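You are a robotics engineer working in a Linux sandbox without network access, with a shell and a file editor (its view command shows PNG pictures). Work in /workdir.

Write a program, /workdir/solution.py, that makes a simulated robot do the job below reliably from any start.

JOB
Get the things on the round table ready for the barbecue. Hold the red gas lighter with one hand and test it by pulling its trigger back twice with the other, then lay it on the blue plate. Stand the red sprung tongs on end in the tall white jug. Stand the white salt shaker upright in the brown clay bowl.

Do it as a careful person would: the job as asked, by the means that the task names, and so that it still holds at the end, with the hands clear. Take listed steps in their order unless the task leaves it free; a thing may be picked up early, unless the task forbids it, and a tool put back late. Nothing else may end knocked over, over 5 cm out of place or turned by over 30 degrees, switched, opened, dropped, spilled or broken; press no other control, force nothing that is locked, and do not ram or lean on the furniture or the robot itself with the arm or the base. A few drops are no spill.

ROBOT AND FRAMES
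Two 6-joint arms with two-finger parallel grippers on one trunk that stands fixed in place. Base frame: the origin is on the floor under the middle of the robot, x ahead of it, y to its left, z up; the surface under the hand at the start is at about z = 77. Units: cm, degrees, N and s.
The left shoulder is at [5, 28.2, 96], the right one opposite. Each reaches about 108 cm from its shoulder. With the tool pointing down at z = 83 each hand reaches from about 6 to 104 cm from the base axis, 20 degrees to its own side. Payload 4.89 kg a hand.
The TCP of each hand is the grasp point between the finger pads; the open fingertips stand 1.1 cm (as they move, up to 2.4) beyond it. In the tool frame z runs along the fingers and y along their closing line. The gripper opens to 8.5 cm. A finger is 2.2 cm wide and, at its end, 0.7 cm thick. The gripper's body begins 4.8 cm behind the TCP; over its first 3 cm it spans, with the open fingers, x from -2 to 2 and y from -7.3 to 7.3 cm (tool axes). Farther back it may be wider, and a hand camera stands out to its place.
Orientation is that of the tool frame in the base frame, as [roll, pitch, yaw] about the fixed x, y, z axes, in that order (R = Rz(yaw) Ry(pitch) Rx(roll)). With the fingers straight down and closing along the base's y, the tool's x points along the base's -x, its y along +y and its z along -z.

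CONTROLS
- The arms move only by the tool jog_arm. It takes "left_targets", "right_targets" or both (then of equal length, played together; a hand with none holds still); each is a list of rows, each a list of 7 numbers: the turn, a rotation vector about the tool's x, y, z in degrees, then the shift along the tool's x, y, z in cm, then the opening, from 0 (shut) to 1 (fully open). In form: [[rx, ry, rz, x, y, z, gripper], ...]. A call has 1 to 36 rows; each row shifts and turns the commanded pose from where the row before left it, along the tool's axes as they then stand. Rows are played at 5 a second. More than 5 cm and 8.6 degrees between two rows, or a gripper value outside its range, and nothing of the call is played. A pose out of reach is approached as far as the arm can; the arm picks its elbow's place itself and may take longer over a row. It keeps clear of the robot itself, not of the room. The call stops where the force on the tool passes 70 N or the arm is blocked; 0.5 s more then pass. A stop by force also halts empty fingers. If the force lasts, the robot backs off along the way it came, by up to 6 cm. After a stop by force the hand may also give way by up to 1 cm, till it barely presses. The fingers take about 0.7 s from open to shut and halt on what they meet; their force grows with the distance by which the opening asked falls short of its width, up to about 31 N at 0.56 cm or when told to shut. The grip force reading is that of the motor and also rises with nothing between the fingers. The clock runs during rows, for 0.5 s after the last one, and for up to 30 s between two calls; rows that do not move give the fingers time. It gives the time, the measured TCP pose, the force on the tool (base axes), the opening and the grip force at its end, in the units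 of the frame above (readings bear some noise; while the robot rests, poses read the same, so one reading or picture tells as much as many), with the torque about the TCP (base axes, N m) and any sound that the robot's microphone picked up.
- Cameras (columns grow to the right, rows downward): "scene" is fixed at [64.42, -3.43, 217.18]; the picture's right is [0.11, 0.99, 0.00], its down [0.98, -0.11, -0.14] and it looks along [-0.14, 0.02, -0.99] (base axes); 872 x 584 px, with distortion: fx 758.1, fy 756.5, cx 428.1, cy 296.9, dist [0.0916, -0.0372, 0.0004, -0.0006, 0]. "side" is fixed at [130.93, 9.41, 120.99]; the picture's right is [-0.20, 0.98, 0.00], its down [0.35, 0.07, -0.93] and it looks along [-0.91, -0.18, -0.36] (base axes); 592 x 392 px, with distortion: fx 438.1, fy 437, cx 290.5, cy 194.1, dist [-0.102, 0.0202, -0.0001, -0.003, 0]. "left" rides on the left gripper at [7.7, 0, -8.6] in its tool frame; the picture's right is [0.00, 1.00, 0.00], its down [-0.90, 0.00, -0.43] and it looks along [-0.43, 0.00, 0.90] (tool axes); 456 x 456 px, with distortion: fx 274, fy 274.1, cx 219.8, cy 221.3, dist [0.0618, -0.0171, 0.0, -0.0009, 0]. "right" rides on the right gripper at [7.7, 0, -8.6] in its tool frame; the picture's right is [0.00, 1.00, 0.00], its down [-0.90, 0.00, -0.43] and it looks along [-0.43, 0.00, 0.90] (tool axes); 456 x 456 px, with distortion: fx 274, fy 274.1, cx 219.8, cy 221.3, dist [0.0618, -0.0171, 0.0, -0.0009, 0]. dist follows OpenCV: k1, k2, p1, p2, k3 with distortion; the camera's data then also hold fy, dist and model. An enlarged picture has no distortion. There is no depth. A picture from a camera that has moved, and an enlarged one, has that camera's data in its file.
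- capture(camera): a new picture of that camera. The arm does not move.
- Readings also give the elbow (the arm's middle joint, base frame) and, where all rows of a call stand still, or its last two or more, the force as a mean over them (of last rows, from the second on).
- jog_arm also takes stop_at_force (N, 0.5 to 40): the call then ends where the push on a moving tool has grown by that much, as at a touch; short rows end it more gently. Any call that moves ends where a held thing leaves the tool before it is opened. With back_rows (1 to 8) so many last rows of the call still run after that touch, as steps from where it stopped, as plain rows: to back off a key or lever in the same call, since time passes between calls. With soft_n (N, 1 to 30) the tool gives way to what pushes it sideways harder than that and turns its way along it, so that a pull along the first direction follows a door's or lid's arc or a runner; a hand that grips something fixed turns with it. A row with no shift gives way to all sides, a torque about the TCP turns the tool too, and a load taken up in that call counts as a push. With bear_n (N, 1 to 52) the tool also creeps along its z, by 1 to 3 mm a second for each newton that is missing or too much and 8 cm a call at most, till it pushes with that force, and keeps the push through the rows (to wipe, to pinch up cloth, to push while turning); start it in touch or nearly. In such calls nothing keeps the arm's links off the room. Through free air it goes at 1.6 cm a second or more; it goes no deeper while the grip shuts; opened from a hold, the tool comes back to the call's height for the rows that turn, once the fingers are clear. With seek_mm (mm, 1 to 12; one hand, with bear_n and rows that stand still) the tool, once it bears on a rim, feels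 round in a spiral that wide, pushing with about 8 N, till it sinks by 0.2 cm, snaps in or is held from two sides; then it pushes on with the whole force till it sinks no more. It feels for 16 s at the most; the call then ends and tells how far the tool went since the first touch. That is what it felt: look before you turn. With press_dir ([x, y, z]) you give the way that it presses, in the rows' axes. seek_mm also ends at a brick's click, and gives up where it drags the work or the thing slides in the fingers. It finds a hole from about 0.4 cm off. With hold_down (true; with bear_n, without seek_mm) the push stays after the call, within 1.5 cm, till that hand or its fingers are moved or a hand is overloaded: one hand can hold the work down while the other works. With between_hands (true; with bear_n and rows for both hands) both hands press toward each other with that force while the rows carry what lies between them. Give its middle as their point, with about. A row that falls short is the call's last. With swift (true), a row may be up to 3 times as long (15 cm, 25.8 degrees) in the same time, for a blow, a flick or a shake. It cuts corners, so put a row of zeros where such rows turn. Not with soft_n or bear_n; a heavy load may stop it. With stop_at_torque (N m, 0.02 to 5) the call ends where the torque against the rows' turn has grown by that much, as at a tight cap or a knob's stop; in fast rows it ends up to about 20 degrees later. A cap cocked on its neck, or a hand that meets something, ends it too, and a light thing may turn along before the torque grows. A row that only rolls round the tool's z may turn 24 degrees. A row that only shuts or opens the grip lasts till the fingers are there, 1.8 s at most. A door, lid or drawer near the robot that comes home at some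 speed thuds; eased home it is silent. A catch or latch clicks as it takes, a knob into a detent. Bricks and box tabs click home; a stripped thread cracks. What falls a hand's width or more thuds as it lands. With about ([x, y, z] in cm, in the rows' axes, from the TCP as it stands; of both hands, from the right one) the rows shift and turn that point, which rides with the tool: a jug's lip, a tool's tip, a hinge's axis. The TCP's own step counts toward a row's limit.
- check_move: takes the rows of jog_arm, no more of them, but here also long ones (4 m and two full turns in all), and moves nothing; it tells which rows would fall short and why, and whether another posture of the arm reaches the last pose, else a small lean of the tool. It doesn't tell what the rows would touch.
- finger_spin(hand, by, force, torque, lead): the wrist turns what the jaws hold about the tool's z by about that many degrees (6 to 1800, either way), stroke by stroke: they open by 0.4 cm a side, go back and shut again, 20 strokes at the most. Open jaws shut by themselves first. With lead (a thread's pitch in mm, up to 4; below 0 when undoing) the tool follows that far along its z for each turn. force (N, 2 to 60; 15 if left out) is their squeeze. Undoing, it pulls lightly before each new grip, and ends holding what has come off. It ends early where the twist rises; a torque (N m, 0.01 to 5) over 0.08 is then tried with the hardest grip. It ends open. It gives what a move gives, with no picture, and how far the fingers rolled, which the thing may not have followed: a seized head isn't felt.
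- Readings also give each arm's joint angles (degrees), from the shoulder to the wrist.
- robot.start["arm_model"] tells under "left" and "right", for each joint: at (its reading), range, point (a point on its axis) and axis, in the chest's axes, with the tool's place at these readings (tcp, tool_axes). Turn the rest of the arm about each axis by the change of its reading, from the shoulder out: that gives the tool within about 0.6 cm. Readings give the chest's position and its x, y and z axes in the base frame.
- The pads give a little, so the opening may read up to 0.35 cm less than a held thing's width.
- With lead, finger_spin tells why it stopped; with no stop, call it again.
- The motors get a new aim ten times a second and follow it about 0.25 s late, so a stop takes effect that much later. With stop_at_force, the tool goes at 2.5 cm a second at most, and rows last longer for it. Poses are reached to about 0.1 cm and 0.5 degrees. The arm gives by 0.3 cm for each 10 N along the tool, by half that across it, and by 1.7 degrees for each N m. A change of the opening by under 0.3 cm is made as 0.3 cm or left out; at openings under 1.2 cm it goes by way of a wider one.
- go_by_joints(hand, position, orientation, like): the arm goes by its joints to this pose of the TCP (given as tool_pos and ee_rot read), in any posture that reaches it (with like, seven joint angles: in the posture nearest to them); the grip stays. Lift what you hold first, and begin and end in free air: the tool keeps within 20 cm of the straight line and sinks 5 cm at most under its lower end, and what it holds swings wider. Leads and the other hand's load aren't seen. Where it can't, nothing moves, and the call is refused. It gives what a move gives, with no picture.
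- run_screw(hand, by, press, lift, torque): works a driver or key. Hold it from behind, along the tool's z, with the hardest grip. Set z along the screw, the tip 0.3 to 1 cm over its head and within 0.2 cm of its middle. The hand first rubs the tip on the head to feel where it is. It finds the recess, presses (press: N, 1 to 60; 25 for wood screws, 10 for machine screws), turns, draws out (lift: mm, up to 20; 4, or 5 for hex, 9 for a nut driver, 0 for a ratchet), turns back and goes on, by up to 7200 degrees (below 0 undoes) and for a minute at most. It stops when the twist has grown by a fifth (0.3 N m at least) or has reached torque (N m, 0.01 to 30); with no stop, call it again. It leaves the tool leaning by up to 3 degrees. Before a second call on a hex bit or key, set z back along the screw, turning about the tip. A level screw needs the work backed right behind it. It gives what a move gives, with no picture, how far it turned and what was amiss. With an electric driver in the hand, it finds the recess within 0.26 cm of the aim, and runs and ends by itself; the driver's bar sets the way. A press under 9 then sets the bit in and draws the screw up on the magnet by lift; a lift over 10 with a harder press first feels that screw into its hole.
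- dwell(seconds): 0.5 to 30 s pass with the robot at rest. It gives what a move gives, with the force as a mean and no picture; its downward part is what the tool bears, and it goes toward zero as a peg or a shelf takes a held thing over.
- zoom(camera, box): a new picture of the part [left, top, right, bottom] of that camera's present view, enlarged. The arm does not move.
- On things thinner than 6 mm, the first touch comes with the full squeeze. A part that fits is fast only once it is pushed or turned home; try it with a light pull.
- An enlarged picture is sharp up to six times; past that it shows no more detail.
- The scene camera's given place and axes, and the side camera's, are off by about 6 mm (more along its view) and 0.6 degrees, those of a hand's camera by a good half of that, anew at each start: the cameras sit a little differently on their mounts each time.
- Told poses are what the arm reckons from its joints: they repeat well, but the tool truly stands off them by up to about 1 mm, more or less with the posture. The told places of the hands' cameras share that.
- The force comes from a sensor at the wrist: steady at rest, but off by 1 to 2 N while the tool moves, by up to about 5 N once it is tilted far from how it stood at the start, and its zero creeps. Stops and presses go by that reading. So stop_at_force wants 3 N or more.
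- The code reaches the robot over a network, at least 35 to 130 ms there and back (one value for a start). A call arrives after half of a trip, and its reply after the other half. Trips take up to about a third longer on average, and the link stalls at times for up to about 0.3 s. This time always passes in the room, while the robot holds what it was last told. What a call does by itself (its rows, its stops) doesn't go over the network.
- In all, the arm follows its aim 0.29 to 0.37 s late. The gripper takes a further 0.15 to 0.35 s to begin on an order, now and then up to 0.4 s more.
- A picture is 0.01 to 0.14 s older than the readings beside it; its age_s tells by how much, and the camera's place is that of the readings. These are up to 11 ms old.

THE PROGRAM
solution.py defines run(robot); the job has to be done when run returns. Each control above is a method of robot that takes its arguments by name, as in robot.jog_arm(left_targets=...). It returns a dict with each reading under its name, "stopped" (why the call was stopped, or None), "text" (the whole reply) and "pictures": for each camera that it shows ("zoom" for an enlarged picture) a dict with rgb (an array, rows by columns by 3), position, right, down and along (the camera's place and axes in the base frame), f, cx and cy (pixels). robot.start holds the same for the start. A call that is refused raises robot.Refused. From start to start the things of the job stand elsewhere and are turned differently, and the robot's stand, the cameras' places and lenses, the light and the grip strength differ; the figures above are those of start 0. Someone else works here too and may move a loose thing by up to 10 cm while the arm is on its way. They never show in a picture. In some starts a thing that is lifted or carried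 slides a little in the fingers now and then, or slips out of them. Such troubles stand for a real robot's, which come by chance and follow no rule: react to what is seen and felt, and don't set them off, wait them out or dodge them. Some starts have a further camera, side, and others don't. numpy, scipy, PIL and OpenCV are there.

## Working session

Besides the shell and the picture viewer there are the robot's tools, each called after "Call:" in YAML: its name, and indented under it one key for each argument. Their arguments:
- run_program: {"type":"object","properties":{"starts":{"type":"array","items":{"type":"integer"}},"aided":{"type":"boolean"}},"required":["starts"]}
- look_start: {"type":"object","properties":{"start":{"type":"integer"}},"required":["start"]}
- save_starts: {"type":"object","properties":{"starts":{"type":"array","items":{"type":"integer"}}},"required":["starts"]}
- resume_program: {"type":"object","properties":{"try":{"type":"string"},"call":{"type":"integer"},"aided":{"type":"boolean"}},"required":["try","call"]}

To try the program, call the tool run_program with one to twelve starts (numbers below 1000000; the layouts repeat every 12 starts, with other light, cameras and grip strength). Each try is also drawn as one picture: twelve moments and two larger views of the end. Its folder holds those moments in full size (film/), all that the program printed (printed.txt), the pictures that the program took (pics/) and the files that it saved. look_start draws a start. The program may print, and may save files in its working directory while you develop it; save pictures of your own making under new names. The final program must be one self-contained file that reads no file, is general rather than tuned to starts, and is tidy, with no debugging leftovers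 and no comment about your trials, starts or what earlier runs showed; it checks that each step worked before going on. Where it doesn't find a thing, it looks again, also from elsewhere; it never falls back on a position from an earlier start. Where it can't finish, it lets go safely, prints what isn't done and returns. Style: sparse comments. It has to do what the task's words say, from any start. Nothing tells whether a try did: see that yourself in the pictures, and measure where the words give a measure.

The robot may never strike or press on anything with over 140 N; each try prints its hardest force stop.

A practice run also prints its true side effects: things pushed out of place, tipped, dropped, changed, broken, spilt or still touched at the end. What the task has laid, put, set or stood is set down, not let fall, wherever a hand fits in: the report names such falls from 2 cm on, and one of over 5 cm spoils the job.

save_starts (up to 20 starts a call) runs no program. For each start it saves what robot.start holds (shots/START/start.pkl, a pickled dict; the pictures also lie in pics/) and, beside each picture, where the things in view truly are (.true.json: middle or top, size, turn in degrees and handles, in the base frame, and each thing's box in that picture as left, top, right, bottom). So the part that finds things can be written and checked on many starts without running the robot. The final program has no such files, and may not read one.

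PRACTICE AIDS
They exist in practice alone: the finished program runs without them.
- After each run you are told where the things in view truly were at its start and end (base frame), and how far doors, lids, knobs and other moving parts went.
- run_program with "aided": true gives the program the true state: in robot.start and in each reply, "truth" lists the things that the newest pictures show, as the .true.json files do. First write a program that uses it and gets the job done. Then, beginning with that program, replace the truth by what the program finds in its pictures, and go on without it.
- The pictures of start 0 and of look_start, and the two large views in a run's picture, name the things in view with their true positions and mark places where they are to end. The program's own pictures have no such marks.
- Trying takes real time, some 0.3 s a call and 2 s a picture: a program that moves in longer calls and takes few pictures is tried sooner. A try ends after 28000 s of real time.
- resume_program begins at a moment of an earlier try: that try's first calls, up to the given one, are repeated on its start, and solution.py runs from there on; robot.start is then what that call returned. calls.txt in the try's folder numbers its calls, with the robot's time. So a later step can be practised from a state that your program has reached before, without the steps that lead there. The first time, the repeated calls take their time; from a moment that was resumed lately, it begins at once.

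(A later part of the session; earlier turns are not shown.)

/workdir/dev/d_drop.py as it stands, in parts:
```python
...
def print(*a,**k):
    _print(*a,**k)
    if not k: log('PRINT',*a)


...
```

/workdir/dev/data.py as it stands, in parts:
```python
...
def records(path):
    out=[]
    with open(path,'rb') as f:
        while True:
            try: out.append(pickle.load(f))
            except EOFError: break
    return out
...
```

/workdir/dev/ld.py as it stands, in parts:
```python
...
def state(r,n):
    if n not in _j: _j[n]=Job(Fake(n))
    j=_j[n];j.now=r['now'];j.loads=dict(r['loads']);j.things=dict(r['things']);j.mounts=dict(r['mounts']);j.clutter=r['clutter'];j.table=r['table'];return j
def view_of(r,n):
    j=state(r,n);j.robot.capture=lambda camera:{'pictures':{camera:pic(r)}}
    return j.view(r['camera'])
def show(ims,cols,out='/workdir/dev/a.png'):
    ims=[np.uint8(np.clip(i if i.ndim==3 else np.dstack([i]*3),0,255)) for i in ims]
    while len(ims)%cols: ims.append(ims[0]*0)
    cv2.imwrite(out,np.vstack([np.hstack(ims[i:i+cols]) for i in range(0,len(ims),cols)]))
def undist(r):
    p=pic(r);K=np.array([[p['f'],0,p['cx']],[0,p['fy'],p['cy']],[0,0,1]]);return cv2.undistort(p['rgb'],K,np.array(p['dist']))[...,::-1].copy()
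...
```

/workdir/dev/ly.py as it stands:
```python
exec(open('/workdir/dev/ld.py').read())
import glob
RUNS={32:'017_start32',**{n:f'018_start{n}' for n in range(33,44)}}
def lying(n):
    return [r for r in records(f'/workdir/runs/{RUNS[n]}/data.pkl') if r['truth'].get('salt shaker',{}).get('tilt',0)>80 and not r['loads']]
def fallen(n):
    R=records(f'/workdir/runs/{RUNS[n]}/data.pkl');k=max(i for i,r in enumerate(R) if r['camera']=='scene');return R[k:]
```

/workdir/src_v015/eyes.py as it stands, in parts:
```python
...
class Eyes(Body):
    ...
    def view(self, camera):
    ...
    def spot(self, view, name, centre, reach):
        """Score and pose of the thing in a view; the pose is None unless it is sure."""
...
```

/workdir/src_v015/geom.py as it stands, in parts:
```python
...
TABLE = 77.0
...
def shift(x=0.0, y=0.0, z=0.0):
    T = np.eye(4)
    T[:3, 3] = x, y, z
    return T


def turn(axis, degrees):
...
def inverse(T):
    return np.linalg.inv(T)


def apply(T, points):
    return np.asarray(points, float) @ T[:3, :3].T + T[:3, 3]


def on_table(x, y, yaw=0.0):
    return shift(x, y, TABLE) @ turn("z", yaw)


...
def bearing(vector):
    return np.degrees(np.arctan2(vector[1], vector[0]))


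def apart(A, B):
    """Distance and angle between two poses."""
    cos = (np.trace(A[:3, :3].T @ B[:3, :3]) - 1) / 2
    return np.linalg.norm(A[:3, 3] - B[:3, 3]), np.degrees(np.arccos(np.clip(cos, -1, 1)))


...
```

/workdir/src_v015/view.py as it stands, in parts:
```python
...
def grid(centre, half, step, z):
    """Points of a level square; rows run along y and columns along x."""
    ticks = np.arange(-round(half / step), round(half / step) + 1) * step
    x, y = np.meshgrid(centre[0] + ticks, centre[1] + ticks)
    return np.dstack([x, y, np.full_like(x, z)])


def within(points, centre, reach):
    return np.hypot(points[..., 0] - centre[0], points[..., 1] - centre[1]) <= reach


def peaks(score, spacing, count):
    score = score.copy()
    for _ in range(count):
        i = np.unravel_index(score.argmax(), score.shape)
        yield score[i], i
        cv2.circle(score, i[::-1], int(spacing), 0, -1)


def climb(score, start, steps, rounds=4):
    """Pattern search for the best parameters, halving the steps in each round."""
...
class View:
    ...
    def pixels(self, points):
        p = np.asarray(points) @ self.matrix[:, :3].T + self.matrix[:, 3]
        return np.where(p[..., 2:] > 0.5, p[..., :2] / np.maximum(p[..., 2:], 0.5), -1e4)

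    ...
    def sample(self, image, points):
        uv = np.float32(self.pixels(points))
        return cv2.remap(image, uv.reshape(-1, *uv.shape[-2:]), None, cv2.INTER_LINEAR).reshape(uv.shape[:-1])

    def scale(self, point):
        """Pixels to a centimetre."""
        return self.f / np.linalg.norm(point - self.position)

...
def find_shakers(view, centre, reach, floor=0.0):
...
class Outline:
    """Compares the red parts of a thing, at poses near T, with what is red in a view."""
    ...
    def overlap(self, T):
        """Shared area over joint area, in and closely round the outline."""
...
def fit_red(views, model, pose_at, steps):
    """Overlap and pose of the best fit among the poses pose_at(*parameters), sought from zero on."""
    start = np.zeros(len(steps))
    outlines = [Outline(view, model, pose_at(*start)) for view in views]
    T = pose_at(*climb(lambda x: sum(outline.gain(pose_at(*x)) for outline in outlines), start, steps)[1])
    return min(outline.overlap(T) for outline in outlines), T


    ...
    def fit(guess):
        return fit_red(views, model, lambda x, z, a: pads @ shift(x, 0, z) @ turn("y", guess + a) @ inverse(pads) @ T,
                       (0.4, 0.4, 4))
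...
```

```bash
cd /workdir && cat > dev/ly2.py <<'E'
exec(open('/workdir/dev/ly.py').read())
import time
RESTS=[shift(z=z)@turn("x",roll)@shift(z=-1.1) for roll,z in ((0,1.1),(90,1.3),(-90,1.3))]+[shift(z=1.7)@turn("y",-7)@turn("x",180)@shift(z=-1.1)]
def wand(view,T):
    axis=apply(T,np.linspace((5.5,0,1.1),(13,0,1.1),16))
    side=np.cross(T[:3,0],view.position-axis[0]);side/=np.linalg.norm(side)
    o=np.array([[-.3,.3],[-.8,.8]])[...,None,None]*side+axis
    out=[]
    for im in (view.grey,view.red):
        inner,outer=view.sample(im,o);out.append(abs(np.tanh(4*(inner-outer)).mean(axis=1)).mean())
    return out
def true_lighter(r):
    t,g=r['truth']['gas lighter'],r['truth']['lighter trigger'];z=-np.array(g['axis']);d=np.array(g['centre'])-t['centre'];x=-(d-(d@z)*z);x/=np.linalg.norm(x)
    T=np.eye(4);T[:3,:3]=np.column_stack([x,np.cross(z,x),z]);T[:3,3]=t['centre'];return T@shift(-4.75,0,-1.1)
if __name__=='__main__':
  for n in RUNS:
    R=fallen(n);V=[view_of(r,n) for r in R[1:5]];j=state(R[1],n);Tt=true_lighter(R[-1]);t0=time.time()
    s,T=j.spot(V[0],'lighter',Tt[:3,3],13)
    if T is None: print(n,'lost',s);continue
    res=[]
    for flip in (0,180):
        for k,rest in enumerate(RESTS):
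            G=T@turn('z',flip)@rest;mid=shift(*apply(G,(0,0,1.1)))
            o,F=fit_red(V,'lighter',lambda x,y,z,a,p:mid@shift(x,y,z)@turn('z',a)@inverse(mid)@G@inverse(rest)@turn('y',p)@rest,(.4,.4,.4,3,4))
            ov=np.mean([Outline(v,'lighter',F).overlap(F) for v in V]);res.append((flip,k,ov,np.mean([wand(v,F) for v in V],axis=0),apart(F,Tt)))
    print(n,len(V),'spot %.2f'%s,'tilt',R[-1]['truth']['gas lighter']['tilt'],'%.0fs'%(time.time()-t0),' | '.join(('*' if a[1]<30 else '')+'%.3f'%ov+(' w%.2f,%.2f'%tuple(w) if k==0 or a[1]<30 else '')+(' e%.1f,%.0f'%a if a[1]<30 else '') for flip,k,ov,w,a in res))
E
python3 dev/ly2.py
```

```text
32 4 spot 0.89 tilt 173 2s 0.859 w0.74,0.57 | 0.888 | 0.876 | *0.923 w0.52,0.64 e0.1,4 | 0.871 w0.18,0.07 | 0.876 | 0.888 | 0.922
33 4 spot 0.88 tilt 7 2s *0.863 w0.74,0.61 e0.1,8 | 0.856 | 0.842 | 0.843 | 0.793 w0.08,0.05 | 0.841 | 0.856 | 0.843
34 4 spot 0.85 tilt 90 2s 0.826 w0.61,0.48 | 0.883 | *0.922 w0.59,0.37 e0.2,4 | 0.889 | 0.830 w0.19,0.09 | 0.906 | 0.886 | 0.888
35 4 spot 0.95 tilt 0 2s *0.903 w0.81,0.46 e0.1,0 | 0.848 | 0.839 | 0.879 | 0.812 w0.17,0.14 | 0.838 | 0.848 | 0.881
36 4 spot 0.81 tilt 90 2s 0.795 w0.16,0.10 | 0.856 | 0.873 | 0.859 | 0.800 w0.70,0.60 | *0.883 w0.73,0.61 e0.3,5 | 0.852 | 0.859
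37 4 spot 0.94 tilt 0 2s *0.931 w0.60,0.45 e0.1,1 | 0.867 | 0.848 | 0.905 | 0.841 w0.20,0.12 | 0.849 | 0.870 | 0.904
38 4 spot 0.90 tilt 0 2s *0.900 w0.56,0.65 e0.3,1 | 0.869 | 0.849 | 0.879 | 0.819 w0.33,0.11 | 0.851 | 0.868 | 0.879
39 4 spot 0.92 tilt 0 2s *0.771 w0.38,0.43 e0.4,1 | 0.746 | 0.753 | 0.757 | 0.710 w0.38,0.20 | 0.753 | 0.747 | 0.753
40 4 spot 0.92 tilt 4 2s *0.889 w0.69,0.54 e0.1,0 | 0.867 | 0.851 | 0.875 | 0.813 w0.11,0.05 | 0.850 | 0.868 | 0.876
41 4 spot 0.90 tilt 0 2s *0.901 w0.39,0.62 e0.2,0 | 0.855 | 0.875 | 0.879 | 0.816 w0.15,0.09 | 0.875 | 0.858 | 0.880
42 4 spot 0.86 tilt 173 2s 0.850 w0.59,0.29 | 0.919 | 0.902 | *0.911 w0.59,0.30 e0.1,4 | 0.848 w0.12,0.05 | 0.902 | 0.920 | 0.912
43 4 spot 0.91 tilt 2 2s *0.887 w0.88,0.63 e0.1,0 | 0.858 | 0.847 | 0.863 | 0.799 w0.09,0.05 | 0.845 | 0.857 | 0.865
```

```bash
cd /workdir && cat > dev/ly3.py <<'E'
exec(open('/workdir/dev/ly.py').read())
import time
LYING=shift(3.85,0,1.9)@turn("y",-90)
def lying_shaker(view, middles, yaw, width):
    """How well the edges fit a white shaker that lies about each middle, its foot toward the yaw."""
    middles = np.reshape(middles, (-1, 1, 3))
    axis, sight = -turn("z", yaw)[:3, 0], view.position - middles
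    side = np.cross(axis, sight)
    side /= np.linalg.norm(side, axis=2, keepdims=True)
    front = np.cross(side, axis)

    def shade(radius, z, angle, image=view.grey):
        radius, z, angle = (np.reshape(v, (-1, 1)) for v in np.broadcast_arrays(radius, z, np.radians(angle)))
        return view.sample(image, middles + (z - 3.85) * axis + radius * (np.cos(angle) * front + np.sin(angle) * side))

    def edge(inner, outer):
        return np.tanh(2.5 * (shade(*inner) - shade(*outer))).mean(axis=1)

    z, arc = np.linspace(0.7, 5.3, 5), np.linspace(-50, 50, 5)
    radius = 1.9 - 0.05 * z
    flanks = [edge((radius - width, z, angle), (radius + width, z, angle)) for angle in (-90, 90)]
    foot = np.where(sight[:, 0] @ axis > 0, *(edge((1.85, width, arc + a), (1.85, -width, arc + a)) for a in (0, 180)))
    cap = edge((1.6, 6.0 - width, arc), (1.6, 6.0 + width, arc))
    pale = shade(1.7, z, 0, view.tints["pale"] * view.clear).mean(axis=1)
    return pale * np.sort([*flanks, foot, cap], axis=0).T.dot([0.4, 0.2, 0.2, 0.2])

def fit_lying_shaker(view, T):
    x, y, z = apply(T, (0, 0, 3.85))
    width = max(0.2, 1.3 / view.scale(T[:3, 3]))
    score, (x, y, yaw) = climb(lambda p: lying_shaker(view, (p[0], p[1], z), p[2], width)[0], (x, y, bearing(-T[:3, 2])), (0.3, 0.3, 6))
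    return score, on_table(x, y, yaw) @ LYING

def find_lying_shaker(view, centre, reach):
    points = grid(centre, reach, 0.4, TABLE + 1.9)
    pale = cv2.erode(view.sample(view.tints["pale"] * view.clear, points), np.ones((3, 3))) > 0.5
    pale &= within(points, centre, reach)
    scores = np.zeros((24, *pale.shape))
    for rows in np.array_split(np.argwhere(pale), 4):
        if len(rows):
            for i in range(24): scores[i][tuple(rows.T)] = lying_shaker(view, points[tuple(rows.T)], 15 * i, 0.5)
    return sorted((fit_lying_shaker(view, on_table(*points[i][:2], 15 * scores[:, i[0], i[1]].argmax()) @ LYING)
                for _, i in peaks(scores.max(axis=0), 8, 4)), key=lambda fit: -fit[0])
if __name__=='__main__':
  for n in (32,33,34,38,39,41,42,43):
    R=lying(n);c=np.array(R[0]['truth']['salt shaker']['centre']);o=[];t0=time.time()
    for r in R[:12]:
        v=view_of(r,n);j=state(r,n);F=find_lying_shaker(v,j.table,56);uv=v.pixels(c);vis=10<uv[0]<v.shape[1]-10 and 10<uv[1]<v.shape[0]-10
        d=[np.linalg.norm(apply(T,(0,0,3.85))-c) for s,T in F];good=[(s,e,bearing(-T[:3,2])) for (s,T),e in zip(F,d) if e<3];bad=max([s for (s,T),e in zip(F,d) if e>=3],default=0)
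        o.append(r['camera'][0]+':'+('%.2f/%.1f/%.0f'%good[0] if good else 'miss' if vis else '-')+' f%.2f'%bad)
    print(n,'%.0fs'%(time.time()-t0),' | '.join(o))
E
python3 dev/ly3.py
```

```text
32 19s s:0.84/1.2/-167 f0.50 | r:0.75/1.2/-164 f0.69 | r:0.88/0.1/-164 f0.52 | r:0.48/1.1/20 f0.59 | r:0.68/1.1/-161 f0.67 | s:0.84/1.2/-167 f0.49 | r:0.92/0.2/-168 f0.64 | r:0.91/0.3/-167 f0.59 | r:0.44/1.3/-162 f0.51 | l:0.72/0.4/-168 f0.44 | l:0.71/0.4/-167 f0.63 | l:0.78/0.1/-164 f0.59
33 14s s:0.53/0.5/-75 f0.51 | l:0.66/2.0/107 f0.59 | l:0.62/1.7/99 f0.45 | l:0.78/2.1/105 f0.52 | l:0.68/1.4/-108 f0.39 | s:0.53/0.6/-75 f0.51 | r:0.90/2.0/122 f0.60 | r:0.70/0.5/-73 f0.55 | r:0.90/2.0/104 f0.65 | l:0.93/1.6/115 f0.60 | l:0.85/0.5/-78 f0.57 | l:0.73/1.5/107 f0.55
34 12s s:0.90/2.2/13 f0.58 | r:0.86/0.2/-169 f0.57 | r:0.76/0.5/-163 f0.58 | r:0.63/0.3/-172 f0.55 | r:0.92/0.4/-167 f0.64 | s:0.90/2.2/13 f0.59 | r:miss f0.52 | r:0.64/0.5/-168 f0.63 | r:- f0.60 | l:- f0.57 | l:miss f0.69 | l:0.89/1.3/-165 f0.78
38 15s s:0.71/2.1/-165 f0.60 | l:0.72/1.8/-164 f0.58 | l:0.74/1.8/-166 f0.85 | l:0.77/1.9/-159 f0.53 | l:0.83/1.8/-161 f0.55 | s:0.71/2.1/-165 f0.58 | r:0.90/1.8/-159 f0.51 | r:0.61/1.7/-155 f0.44 | r:0.80/2.1/-161 f0.48 | l:0.79/2.1/-171 f0.65 | l:0.50/2.2/-174 f0.68 | l:0.66/1.7/-161 f0.60
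39 14s s:0.96/1.0/-63 f0.61 | l:0.80/2.1/126 f0.58 | l:0.87/0.4/-61 f0.72 | s:0.96/1.0/-63 f0.61 | r:miss f0.55 | r:0.93/1.0/-29 f0.65 | r:0.96/0.4/-49 f0.57 | l:0.66/1.8/133 f0.66 | l:0.69/0.4/-54 f0.53 | l:- f0.56 | l:miss f0.51 | l:- f0.45
41 14s s:miss f0.56 | l:0.87/0.4/-59 f0.64 | l:0.84/2.0/120 f0.55 | l:0.92/0.3/-62 f0.34 | l:0.96/0.1/-62 f0.52 | s:miss f0.50 | r:miss f0.65 | r:- f0.51 | r:0.49/0.4/-70 f0.48 | l:0.78/1.6/118 f0.56 | l:0.72/1.7/124 f0.54 | l:- f0.59
42 15s s:0.62/2.5/115 f0.61 | l:0.69/2.0/121 f0.42 | l:0.87/0.1/-68 f0.50 | l:0.89/0.2/-68 f0.45 | l:0.89/0.3/-69 f0.51 | s:0.63/2.5/115 f0.72 | r:0.88/1.8/114 f0.51 | r:0.82/1.9/113 f0.39 | r:0.60/0.2/-67 f0.51 | l:miss f0.49 | l:0.89/0.2/-67 f0.56 | l:miss f0.52
43 16s s:miss f0.48 | r:0.78/0.2/-179 f0.52 | r:0.68/1.7/4 f0.36 | r:0.63/1.3/-179 f0.38 | r:0.56/1.4/-176 f0.45 | s:miss f0.51 | r:0.88/0.2/-179 f0.48 | r:0.86/0.1/-177 f0.52 | r:0.82/1.8/3 f0.59 | l:0.79/0.9/-177 f0.54 | l:0.82/1.0/180 f0.54 | l:0.64/0.3/-175 f0.55
```

```bash
cd /workdir && cat > /tmp/t.py <<'E'
__name__='x';exec(open('/workdir/dev/ly3.py').read())
YAW={32:-166,33:-75,34:-168,38:18,39:-60,41:-62,42:-68,43:-179};ims=[]
for n in YAW:
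    R=lying(n);c=np.array(R[0]['truth']['salt shaker']['centre']);T=on_table(*c[:2],YAW[n])@LYING
    for r in R[1:4]:
        v=view_of(r,n);ax=T[:3,2];side=np.cross(ax,v.position-c);side/=np.linalg.norm(side)
        zz,ss=np.meshgrid(np.arange(-1.5,9.5,.04),np.arange(-2.8,2.8,.04));pts=T[:3,3]+zz[...,None]*ax+ss[...,None]*side
        im=cv2.remap(undist(r),np.float32(v.pixels(pts)),None,cv2.INTER_LINEAR);im=np.uint8(255*(im/255)**.7)
        for z in (0,6,7.7): cv2.line(im,(int((z+1.5)/.04),0),(int((z+1.5)/.04),12),(0,255,0))
        cv2.putText(im,'%d'%np.degrees(np.arcsin(ax@(v.position-c)/np.linalg.norm(v.position-c))),(2,135),0,.45,(0,255,255));ims.append(im)
show(ims,3)
E
python3 /tmp/t.py
```

```text
(no output)
```

View /workdir/dev/a.png

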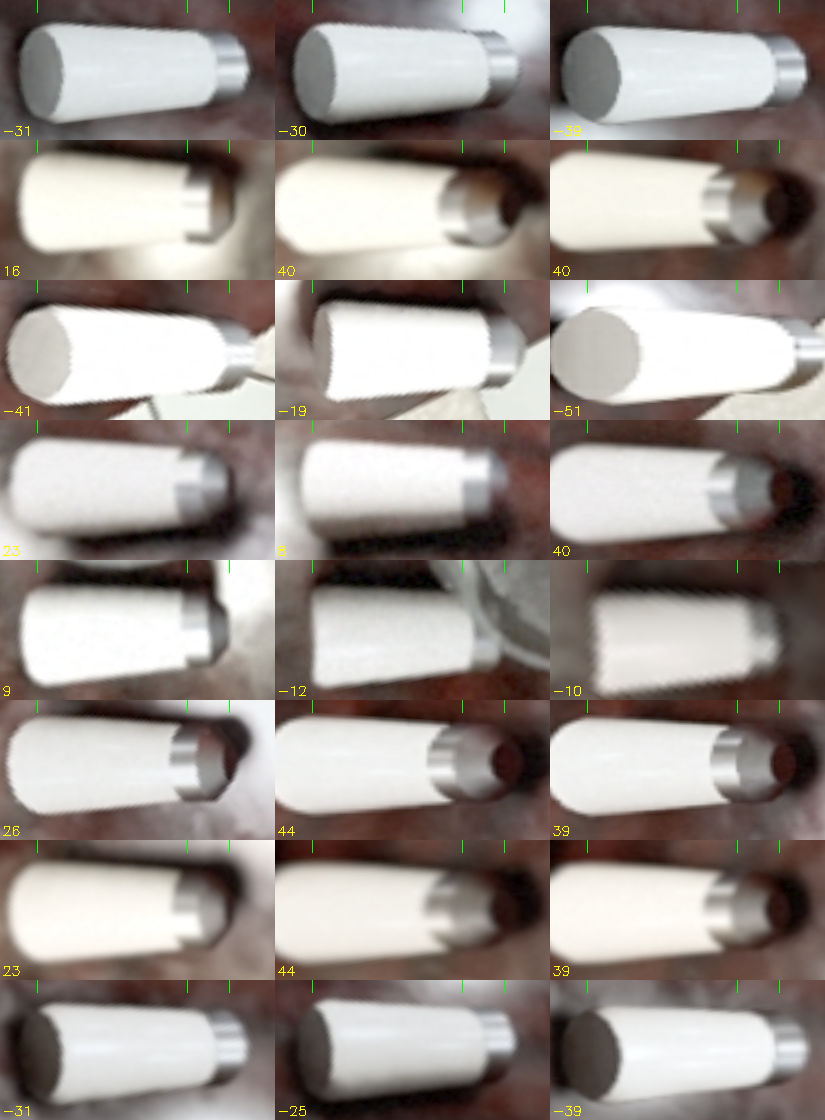

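```bash
cd /workdir && python3 - <<'E'
s=open('dev/ly3.py').read()
a=s.index("    z, arc = np.linspace(0.7");b=s.index("def fit_lying_shaker")
s=s[:a]+'''    z, arc = np.linspace(0.4, 5.6, 6), np.array([-60, -40, 40, 60])
    radius = 1.96 - 0.08 * z
    flanks = [edge((radius - width, z, angle), (radius + width, z, angle)) for angle in (-90, 90)]
    foot = edge((1.9, width, arc / 1.5), (1.9, -width, arc / 1.5))
    cap = edge((1.5, 6.0 - width, arc), (1.5, 6.0 + width, arc))
    glint = edge((1.55, 6.45, arc / 5), (1.55, 6.45, arc))
    pale = shade(1.7, z, 0, view.tints["pale"] * view.clear).mean(axis=1)
    return pale * (np.sort([*flanks, foot, cap], axis=0).T.dot([0.35, 0.15, 0.15, 0.15]) + 0.2 * glint)

'''+s[b:]
s=s.replace('''    return sorted((fit_lying_shaker(view, on_table(*points[i][:2], 15 * scores[:, i[0], i[1]].argmax()) @ LYING)
                for _, i in peaks(scores.max(axis=0), 8, 4)), key=lambda fit: -fit[0])''','''    starts = [on_table(*points[i][:2], 15 * scores[:, i[0], i[1]].argmax()) for _, i in peaks(scores.max(axis=0), 8, 4)]
    return sorted((fit_lying_shaker(view, T @ flip @ LYING) for T in starts for flip in (np.eye(4), shift(1.7) @ turn("z", 180))), key=lambda fit: -fit[0])''')
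s=s.replace("width = max(0.2, 1.3 / view.scale(T[:3, 3]))","width = max(0.15, 1.0 / view.scale(T[:3, 3]))")
s=s[:s.index("if __name__")]+'''YAW={32:-166,33:-75,34:-168,38:18,39:-60,41:-62,42:-68,43:-179}
if __name__=='__main__':
  for n in YAW:
    R=lying(n);c=np.array(R[0]['truth']['salt shaker']['centre']);o=[];t0=time.time()
    for r in R[:5]+R[6:12]:
        v=view_of(r,n);j=state(r,n);F=find_lying_shaker(v,j.table,56);uv=v.pixels(c);vis=10<uv[0]<v.shape[1]-10 and 10<uv[1]<v.shape[0]-10
        d=[(s,np.linalg.norm(apply(T,(0,0,3.85))-c),abs((bearing(-T[:3,2])-YAW[n]+180)%360-180)) for s,T in F]
        good=[x for x in d if x[1]<3 and x[2]<40];flip=max([x[0] for x in d if x[1]<3 and x[2]>=40],default=0);bad=max([x[0] for x in d if x[1]>=3],default=0)
        o.append(r['camera'][0]+':'+('%.2f/%.1f/%.0f'%good[0] if good else 'miss' if vis else '-')+' r%.0f f%.0f'%(100*flip,100*bad))
    print(n,'%.0fs'%(time.time()-t0),' | '.join(o))
'''
open('dev/ly3.py','w').write(s)
E
python3 dev/ly3.py
```

```text
32 22s s:0.96/0.5/2 r62 f54 | r:0.91/0.1/2 r49 f69 | r:0.51/1.0/7 r60 f62 | r:0.83/0.1/2 r52 f48 | r:0.88/0.1/2 r54 f70 | r:0.78/0.1/2 r58 f65 | r:0.78/0.3/2 r66 f58 | r:0.59/0.1/4 r35 f63 | l:0.66/0.5/4 r54 f48 | l:0.61/0.6/0 r60 f59 | l:0.70/0.2/1 r52 f62
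33 19s s:0.61/0.7/0 r43 f64 | l:0.78/0.3/3 r46 f58 | l:0.49/1.2/28 r46 f45 | l:0.92/0.4/0 r44 f52 | l:0.61/0.9/25 r51 f48 | r:0.83/0.4/5 r83 f57 | r:0.58/0.5/3 r70 f55 | r:0.93/0.3/2 r72 f59 | l:0.91/0.6/5 r59 f57 | l:0.90/0.4/3 r48 f52 | l:0.79/0.3/0 r57 f61
34 21s s:0.95/0.6/0 r62 f54 | r:0.78/0.2/1 r42 f55 | r:0.92/0.4/1 r57 f48 | r:0.58/0.2/3 r31 f51 | r:0.76/0.4/1 r50 f60 | r:miss r0 f53 | r:0.60/0.5/2 r38 f58 | r:- r0 f67 | l:- r0 f63 | l:miss r0 f66 | l:0.65/1.3/5 r67 f65
38 21s s:0.94/0.4/1 r64 f62 | l:0.82/0.3/0 r41 f61 | l:0.71/0.4/1 r51 f69 | l:0.93/0.1/2 r42 f42 | l:0.90/0.1/1 r42 f67 | r:0.93/0.0/1 r58 f55 | r:0.66/0.3/4 r45 f52 | r:0.94/0.2/2 r50 f55 | l:0.85/0.4/4 r51 f68 | l:0.56/0.7/1 r29 f67 | l:0.89/0.2/2 r34 f57
39 17s s:0.96/0.5/3 r78 f59 | l:0.91/0.2/2 r58 f51 | l:0.75/0.3/1 r54 f61 | s:0.97/0.7/1 r79 f59 | r:miss r0 f58 | r:0.76/0.4/8 r79 f62 | l:0.71/0.6/2 r54 f61 | l:0.70/0.5/2 r52 f54 | l:- r0 f60 | l:miss r0 f59 | l:- r0 f39
41 19s s:miss r0 f57 | l:0.94/0.2/0 r36 f63 | l:0.92/0.3/2 r46 f47 | l:0.90/0.3/2 r40 f44 | l:0.76/0.1/0 r63 f45 | r:miss r0 f60 | r:- r0 f57 | r:0.52/0.3/4 r55 f57 | l:0.89/0.3/0 r54 f61 | l:0.72/0.1/4 r62 f59 | l:- r0 f62
42 19s s:0.67/2.1/4 r42 f59 | l:0.90/0.1/0 r49 f44 | l:0.86/0.1/0 r41 f50 | l:0.89/0.1/2 r40 f50 | l:0.79/0.3/0 r53 f43 | r:0.82/0.5/2 r74 f50 | r:0.74/0.2/1 r55 f45 | r:0.72/0.2/0 r37 f49 | l:miss r0 f53 | l:0.90/0.1/2 r45 f48 | l:miss r0 f57
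43 23s s:0.59/2.0/6 r0 f53 | r:0.91/0.1/3 r55 f58 | r:0.83/0.1/1 r52 f47 | r:0.77/0.1/3 r40 f47 | r:0.59/0.1/0 r43 f49 | r:0.87/0.2/2 r58 f51 | r:0.84/0.1/3 r60 f43 | r:0.94/0.1/3 r59 f59 | l:0.71/1.0/1 r63 f67 | l:0.72/1.2/1 r66 f52 | l:0.64/0.4/2 r50 f53
```

```bash
cd /workdir && python3 - <<'E'
s=open('dev/ly3.py').read()
a=s.index("def fit_lying_shaker");b=s.index("def find_lying_shaker")
s=s[:a]+'''def fit_lying_shaker(view, T):
    *place, z = apply(T, (0, 0, 3.85))
    place.append(bearing(-T[:3, 2]))
    for width in (0.4, max(0.15, 1 / view.scale(T[:3, 3]))):
        score, place = climb(lambda p: lying_shaker(view, (*p[:2], z), p[2], width)[0], place, (width, width, 20 * width), 2)
    return score, on_table(*place) @ LYING

'''+s[b:]
open('dev/ly3.py','w').write(s)
E
cat > /tmp/t.py <<'E'
__name__='x';exec(open('/workdir/dev/ly3.py').read())
print('lying salt: lying score/err, upright score')
for n in YAW:
    R=lying(n);c=np.array(R[0]['truth']['salt shaker']['centre']);o=[]
    for r in R[:5]+R[6:12]:
        v=view_of(r,n);uv=v.pixels(c)
        if not(10<uv[0]<v.shape[1]-10 and 10<uv[1]<v.shape[0]-10): continue
        s,T=find_lying_shaker(v,c,6)[0];u=max([(a,b) for a,_,b in find_shakers(v,c,8)])
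        o.append('%.0f/%.1f%s u%.0f%s'%(100*s,np.linalg.norm(apply(T,(0,0,3.85))-c),'R' if abs((bearing(-T[:3,2])-YAW[n]+180)%360-180)>40 else '',100*u[0],u[1][0]))
    print(n,' | '.join(o))
print('upright salt: lying score, upright score')
for n in range(32,44):
    o=[]
    for r in records(f'/workdir/runs/{RUNS[n]}/data.pkl'):
        t=r['truth'].get('salt shaker')
        if not t or t['tilt']>5 or r['loads'] or t['centre'][2]>81 or r['call']>29: continue
        c=np.array(t['centre']);v=view_of(r,n);uv=v.pixels(c)
        if not(10<uv[0]<v.shape[1]-10 and 10<uv[1]<v.shape[0]-10) or np.linalg.norm(v.position-c)<24: continue
        s,T=find_lying_shaker(v,c,8)[0];u=max([a for a,_,b in find_shakers(v,c,3) if b=='salt'],default=0);o.append('%.0f u%.0f'%(100*s,100*u))
    print(n,' | '.join(o))
E
python3 /tmp/t.py
```

```text
lying salt: lying score/err, upright score
32 96/0.5 u13s | 91/0.1 u17s | 86/0.0 u19p | 82/0.1 u15s | 87/0.1 u18s | 78/0.1 u12s | 77/0.3 u15s | 58/0.0 u6p | 66/0.5 u16p | 61/1.7R u12p | 69/0.3 u11s
33 61/0.7 u16p | 78/0.3 u18s | 45/1.3 u13p | 91/0.4 u19s | 61/0.9 u21p | 82/0.4 u16p | 69/2.2R u11p | 93/0.3 u18p | 91/0.6 u15p | 90/0.5 u16p | 79/0.3 u14p
34 94/0.6 u14s | 77/0.2 u11s | 91/0.4 u10p | 49/1.1R u6s | 76/0.3 u14s | -0/8.5R u0s | 59/0.4 u4p | 61/3.7R u9p | 67/2.3R u14s
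38 94/0.4 u11s | 82/0.3 u16s | 71/0.5 u19p | 93/0.1 u18s | 90/0.1 u11p | 93/0.1 u11p | 65/0.4 u11p | 94/0.2 u13s | 85/0.5 u16p | 57/0.8 u17p | 89/0.2 u11s
39 96/0.6 u24p | 91/0.2 u16p | 74/0.3 u18p | 96/0.7 u24p | -0/8.2R u0s | 79/2.2R u13p | 71/0.6 u14s | 70/0.4 u13s | 48/5.5R u0s
41 42/1.5 u9s | 93/0.2 u13s | 91/0.3 u15s | 90/0.3 u15s | 76/0.1 u19p | 31/2.8R u33p | 54/1.6R u11p | 89/0.3 u11s | 66/0.4 u12p
42 67/2.0 u11s | 90/0.1 u17s | 86/0.1 u16s | 89/0.1 u17s | 79/0.3 u22p | 82/0.5 u17p | 73/0.2 u15p | 71/0.2 u10p | 42/1.6 u22p | 89/0.2 u12p | 38/0.2 u16s
43 59/2.0 u11s | 91/0.0 u18s | 83/0.1 u18p | 76/0.1 u13s | 59/0.0 u8s | 87/0.2 u15s | 84/0.1 u15p | 93/0.0 u13s | 70/0.9 u11p | 72/1.4 u14p | 64/0.4 u12s
upright salt: lying score, upright score
32 58 u72 | 23 u0 | 31 u69 | 71 u62 | 63 u63 | 40 u67 | 52 u35 | 42 u29 | 48 u59 | 45 u15 | 41 u74
33 -0 u0 | 25 u68 | 42 u67 | 41 u57 | 64 u79 | 46 u11 | 35 u49 | 34 u61 | 33 u73 | 39 u64
34 -0 u0 | 40 u77 | 20 u0 | 65 u54 | 49 u20 | 45 u29 | 53 u44
35 0 u0 | 19 u47 | 39 u0 | 46 u3 | 33 u65 | 38 u54 | 29 u2 | 36 u67 | 23 u27 | 42 u71
36 39 u82 | 68 u72 | 42 u86 | 39 u87 | 22 u62 | -0 u0 | 53 u68 | 40 u67 | 37 u88
37 43 u1 | 29 u52 | 42 u68 | 49 u72 | 46 u55 | 21 u70 | 39 u25 | 39 u58 | 47 u63 | 44 u80
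38 -0 u0 | 67 u69 | 42 u78 | 78 u56 | 53 u59 | 65 u70 | 55 u60 | 32 u49 | 58 u63 | 40 u14 | 48 u61
39 39 u0 | 41 u61 | -0 u0 | 56 u42 | 57 u38 | 53 u53 | 47 u53 | 57 u93 | 44 u67
40 12 u71 | 23 u59 | 11 u69 | 27 u62 | -0 u0 | 56 u0 | 54 u45 | 27 u61 | 32 u62
41 46 u61 | 36 u89 | -0 u0 | 17 u66 | 36 u68 | 0 u1 | 32 u62 | 39 u82
42 -0 u0 | 27 u50 | 46 u76 | 15 u0 | 38 u0 | 30 u64 | 34 u50 | 26 u41 | 37 u65 | 18 u0 | 32 u60
43 33 u13 | -0 u0 | 23 u66 | 58 u1 | 62 u57 | 40 u60 | 18 u0 | 30 u48 | 23 u42 | 36 u74 | 45 u74
```

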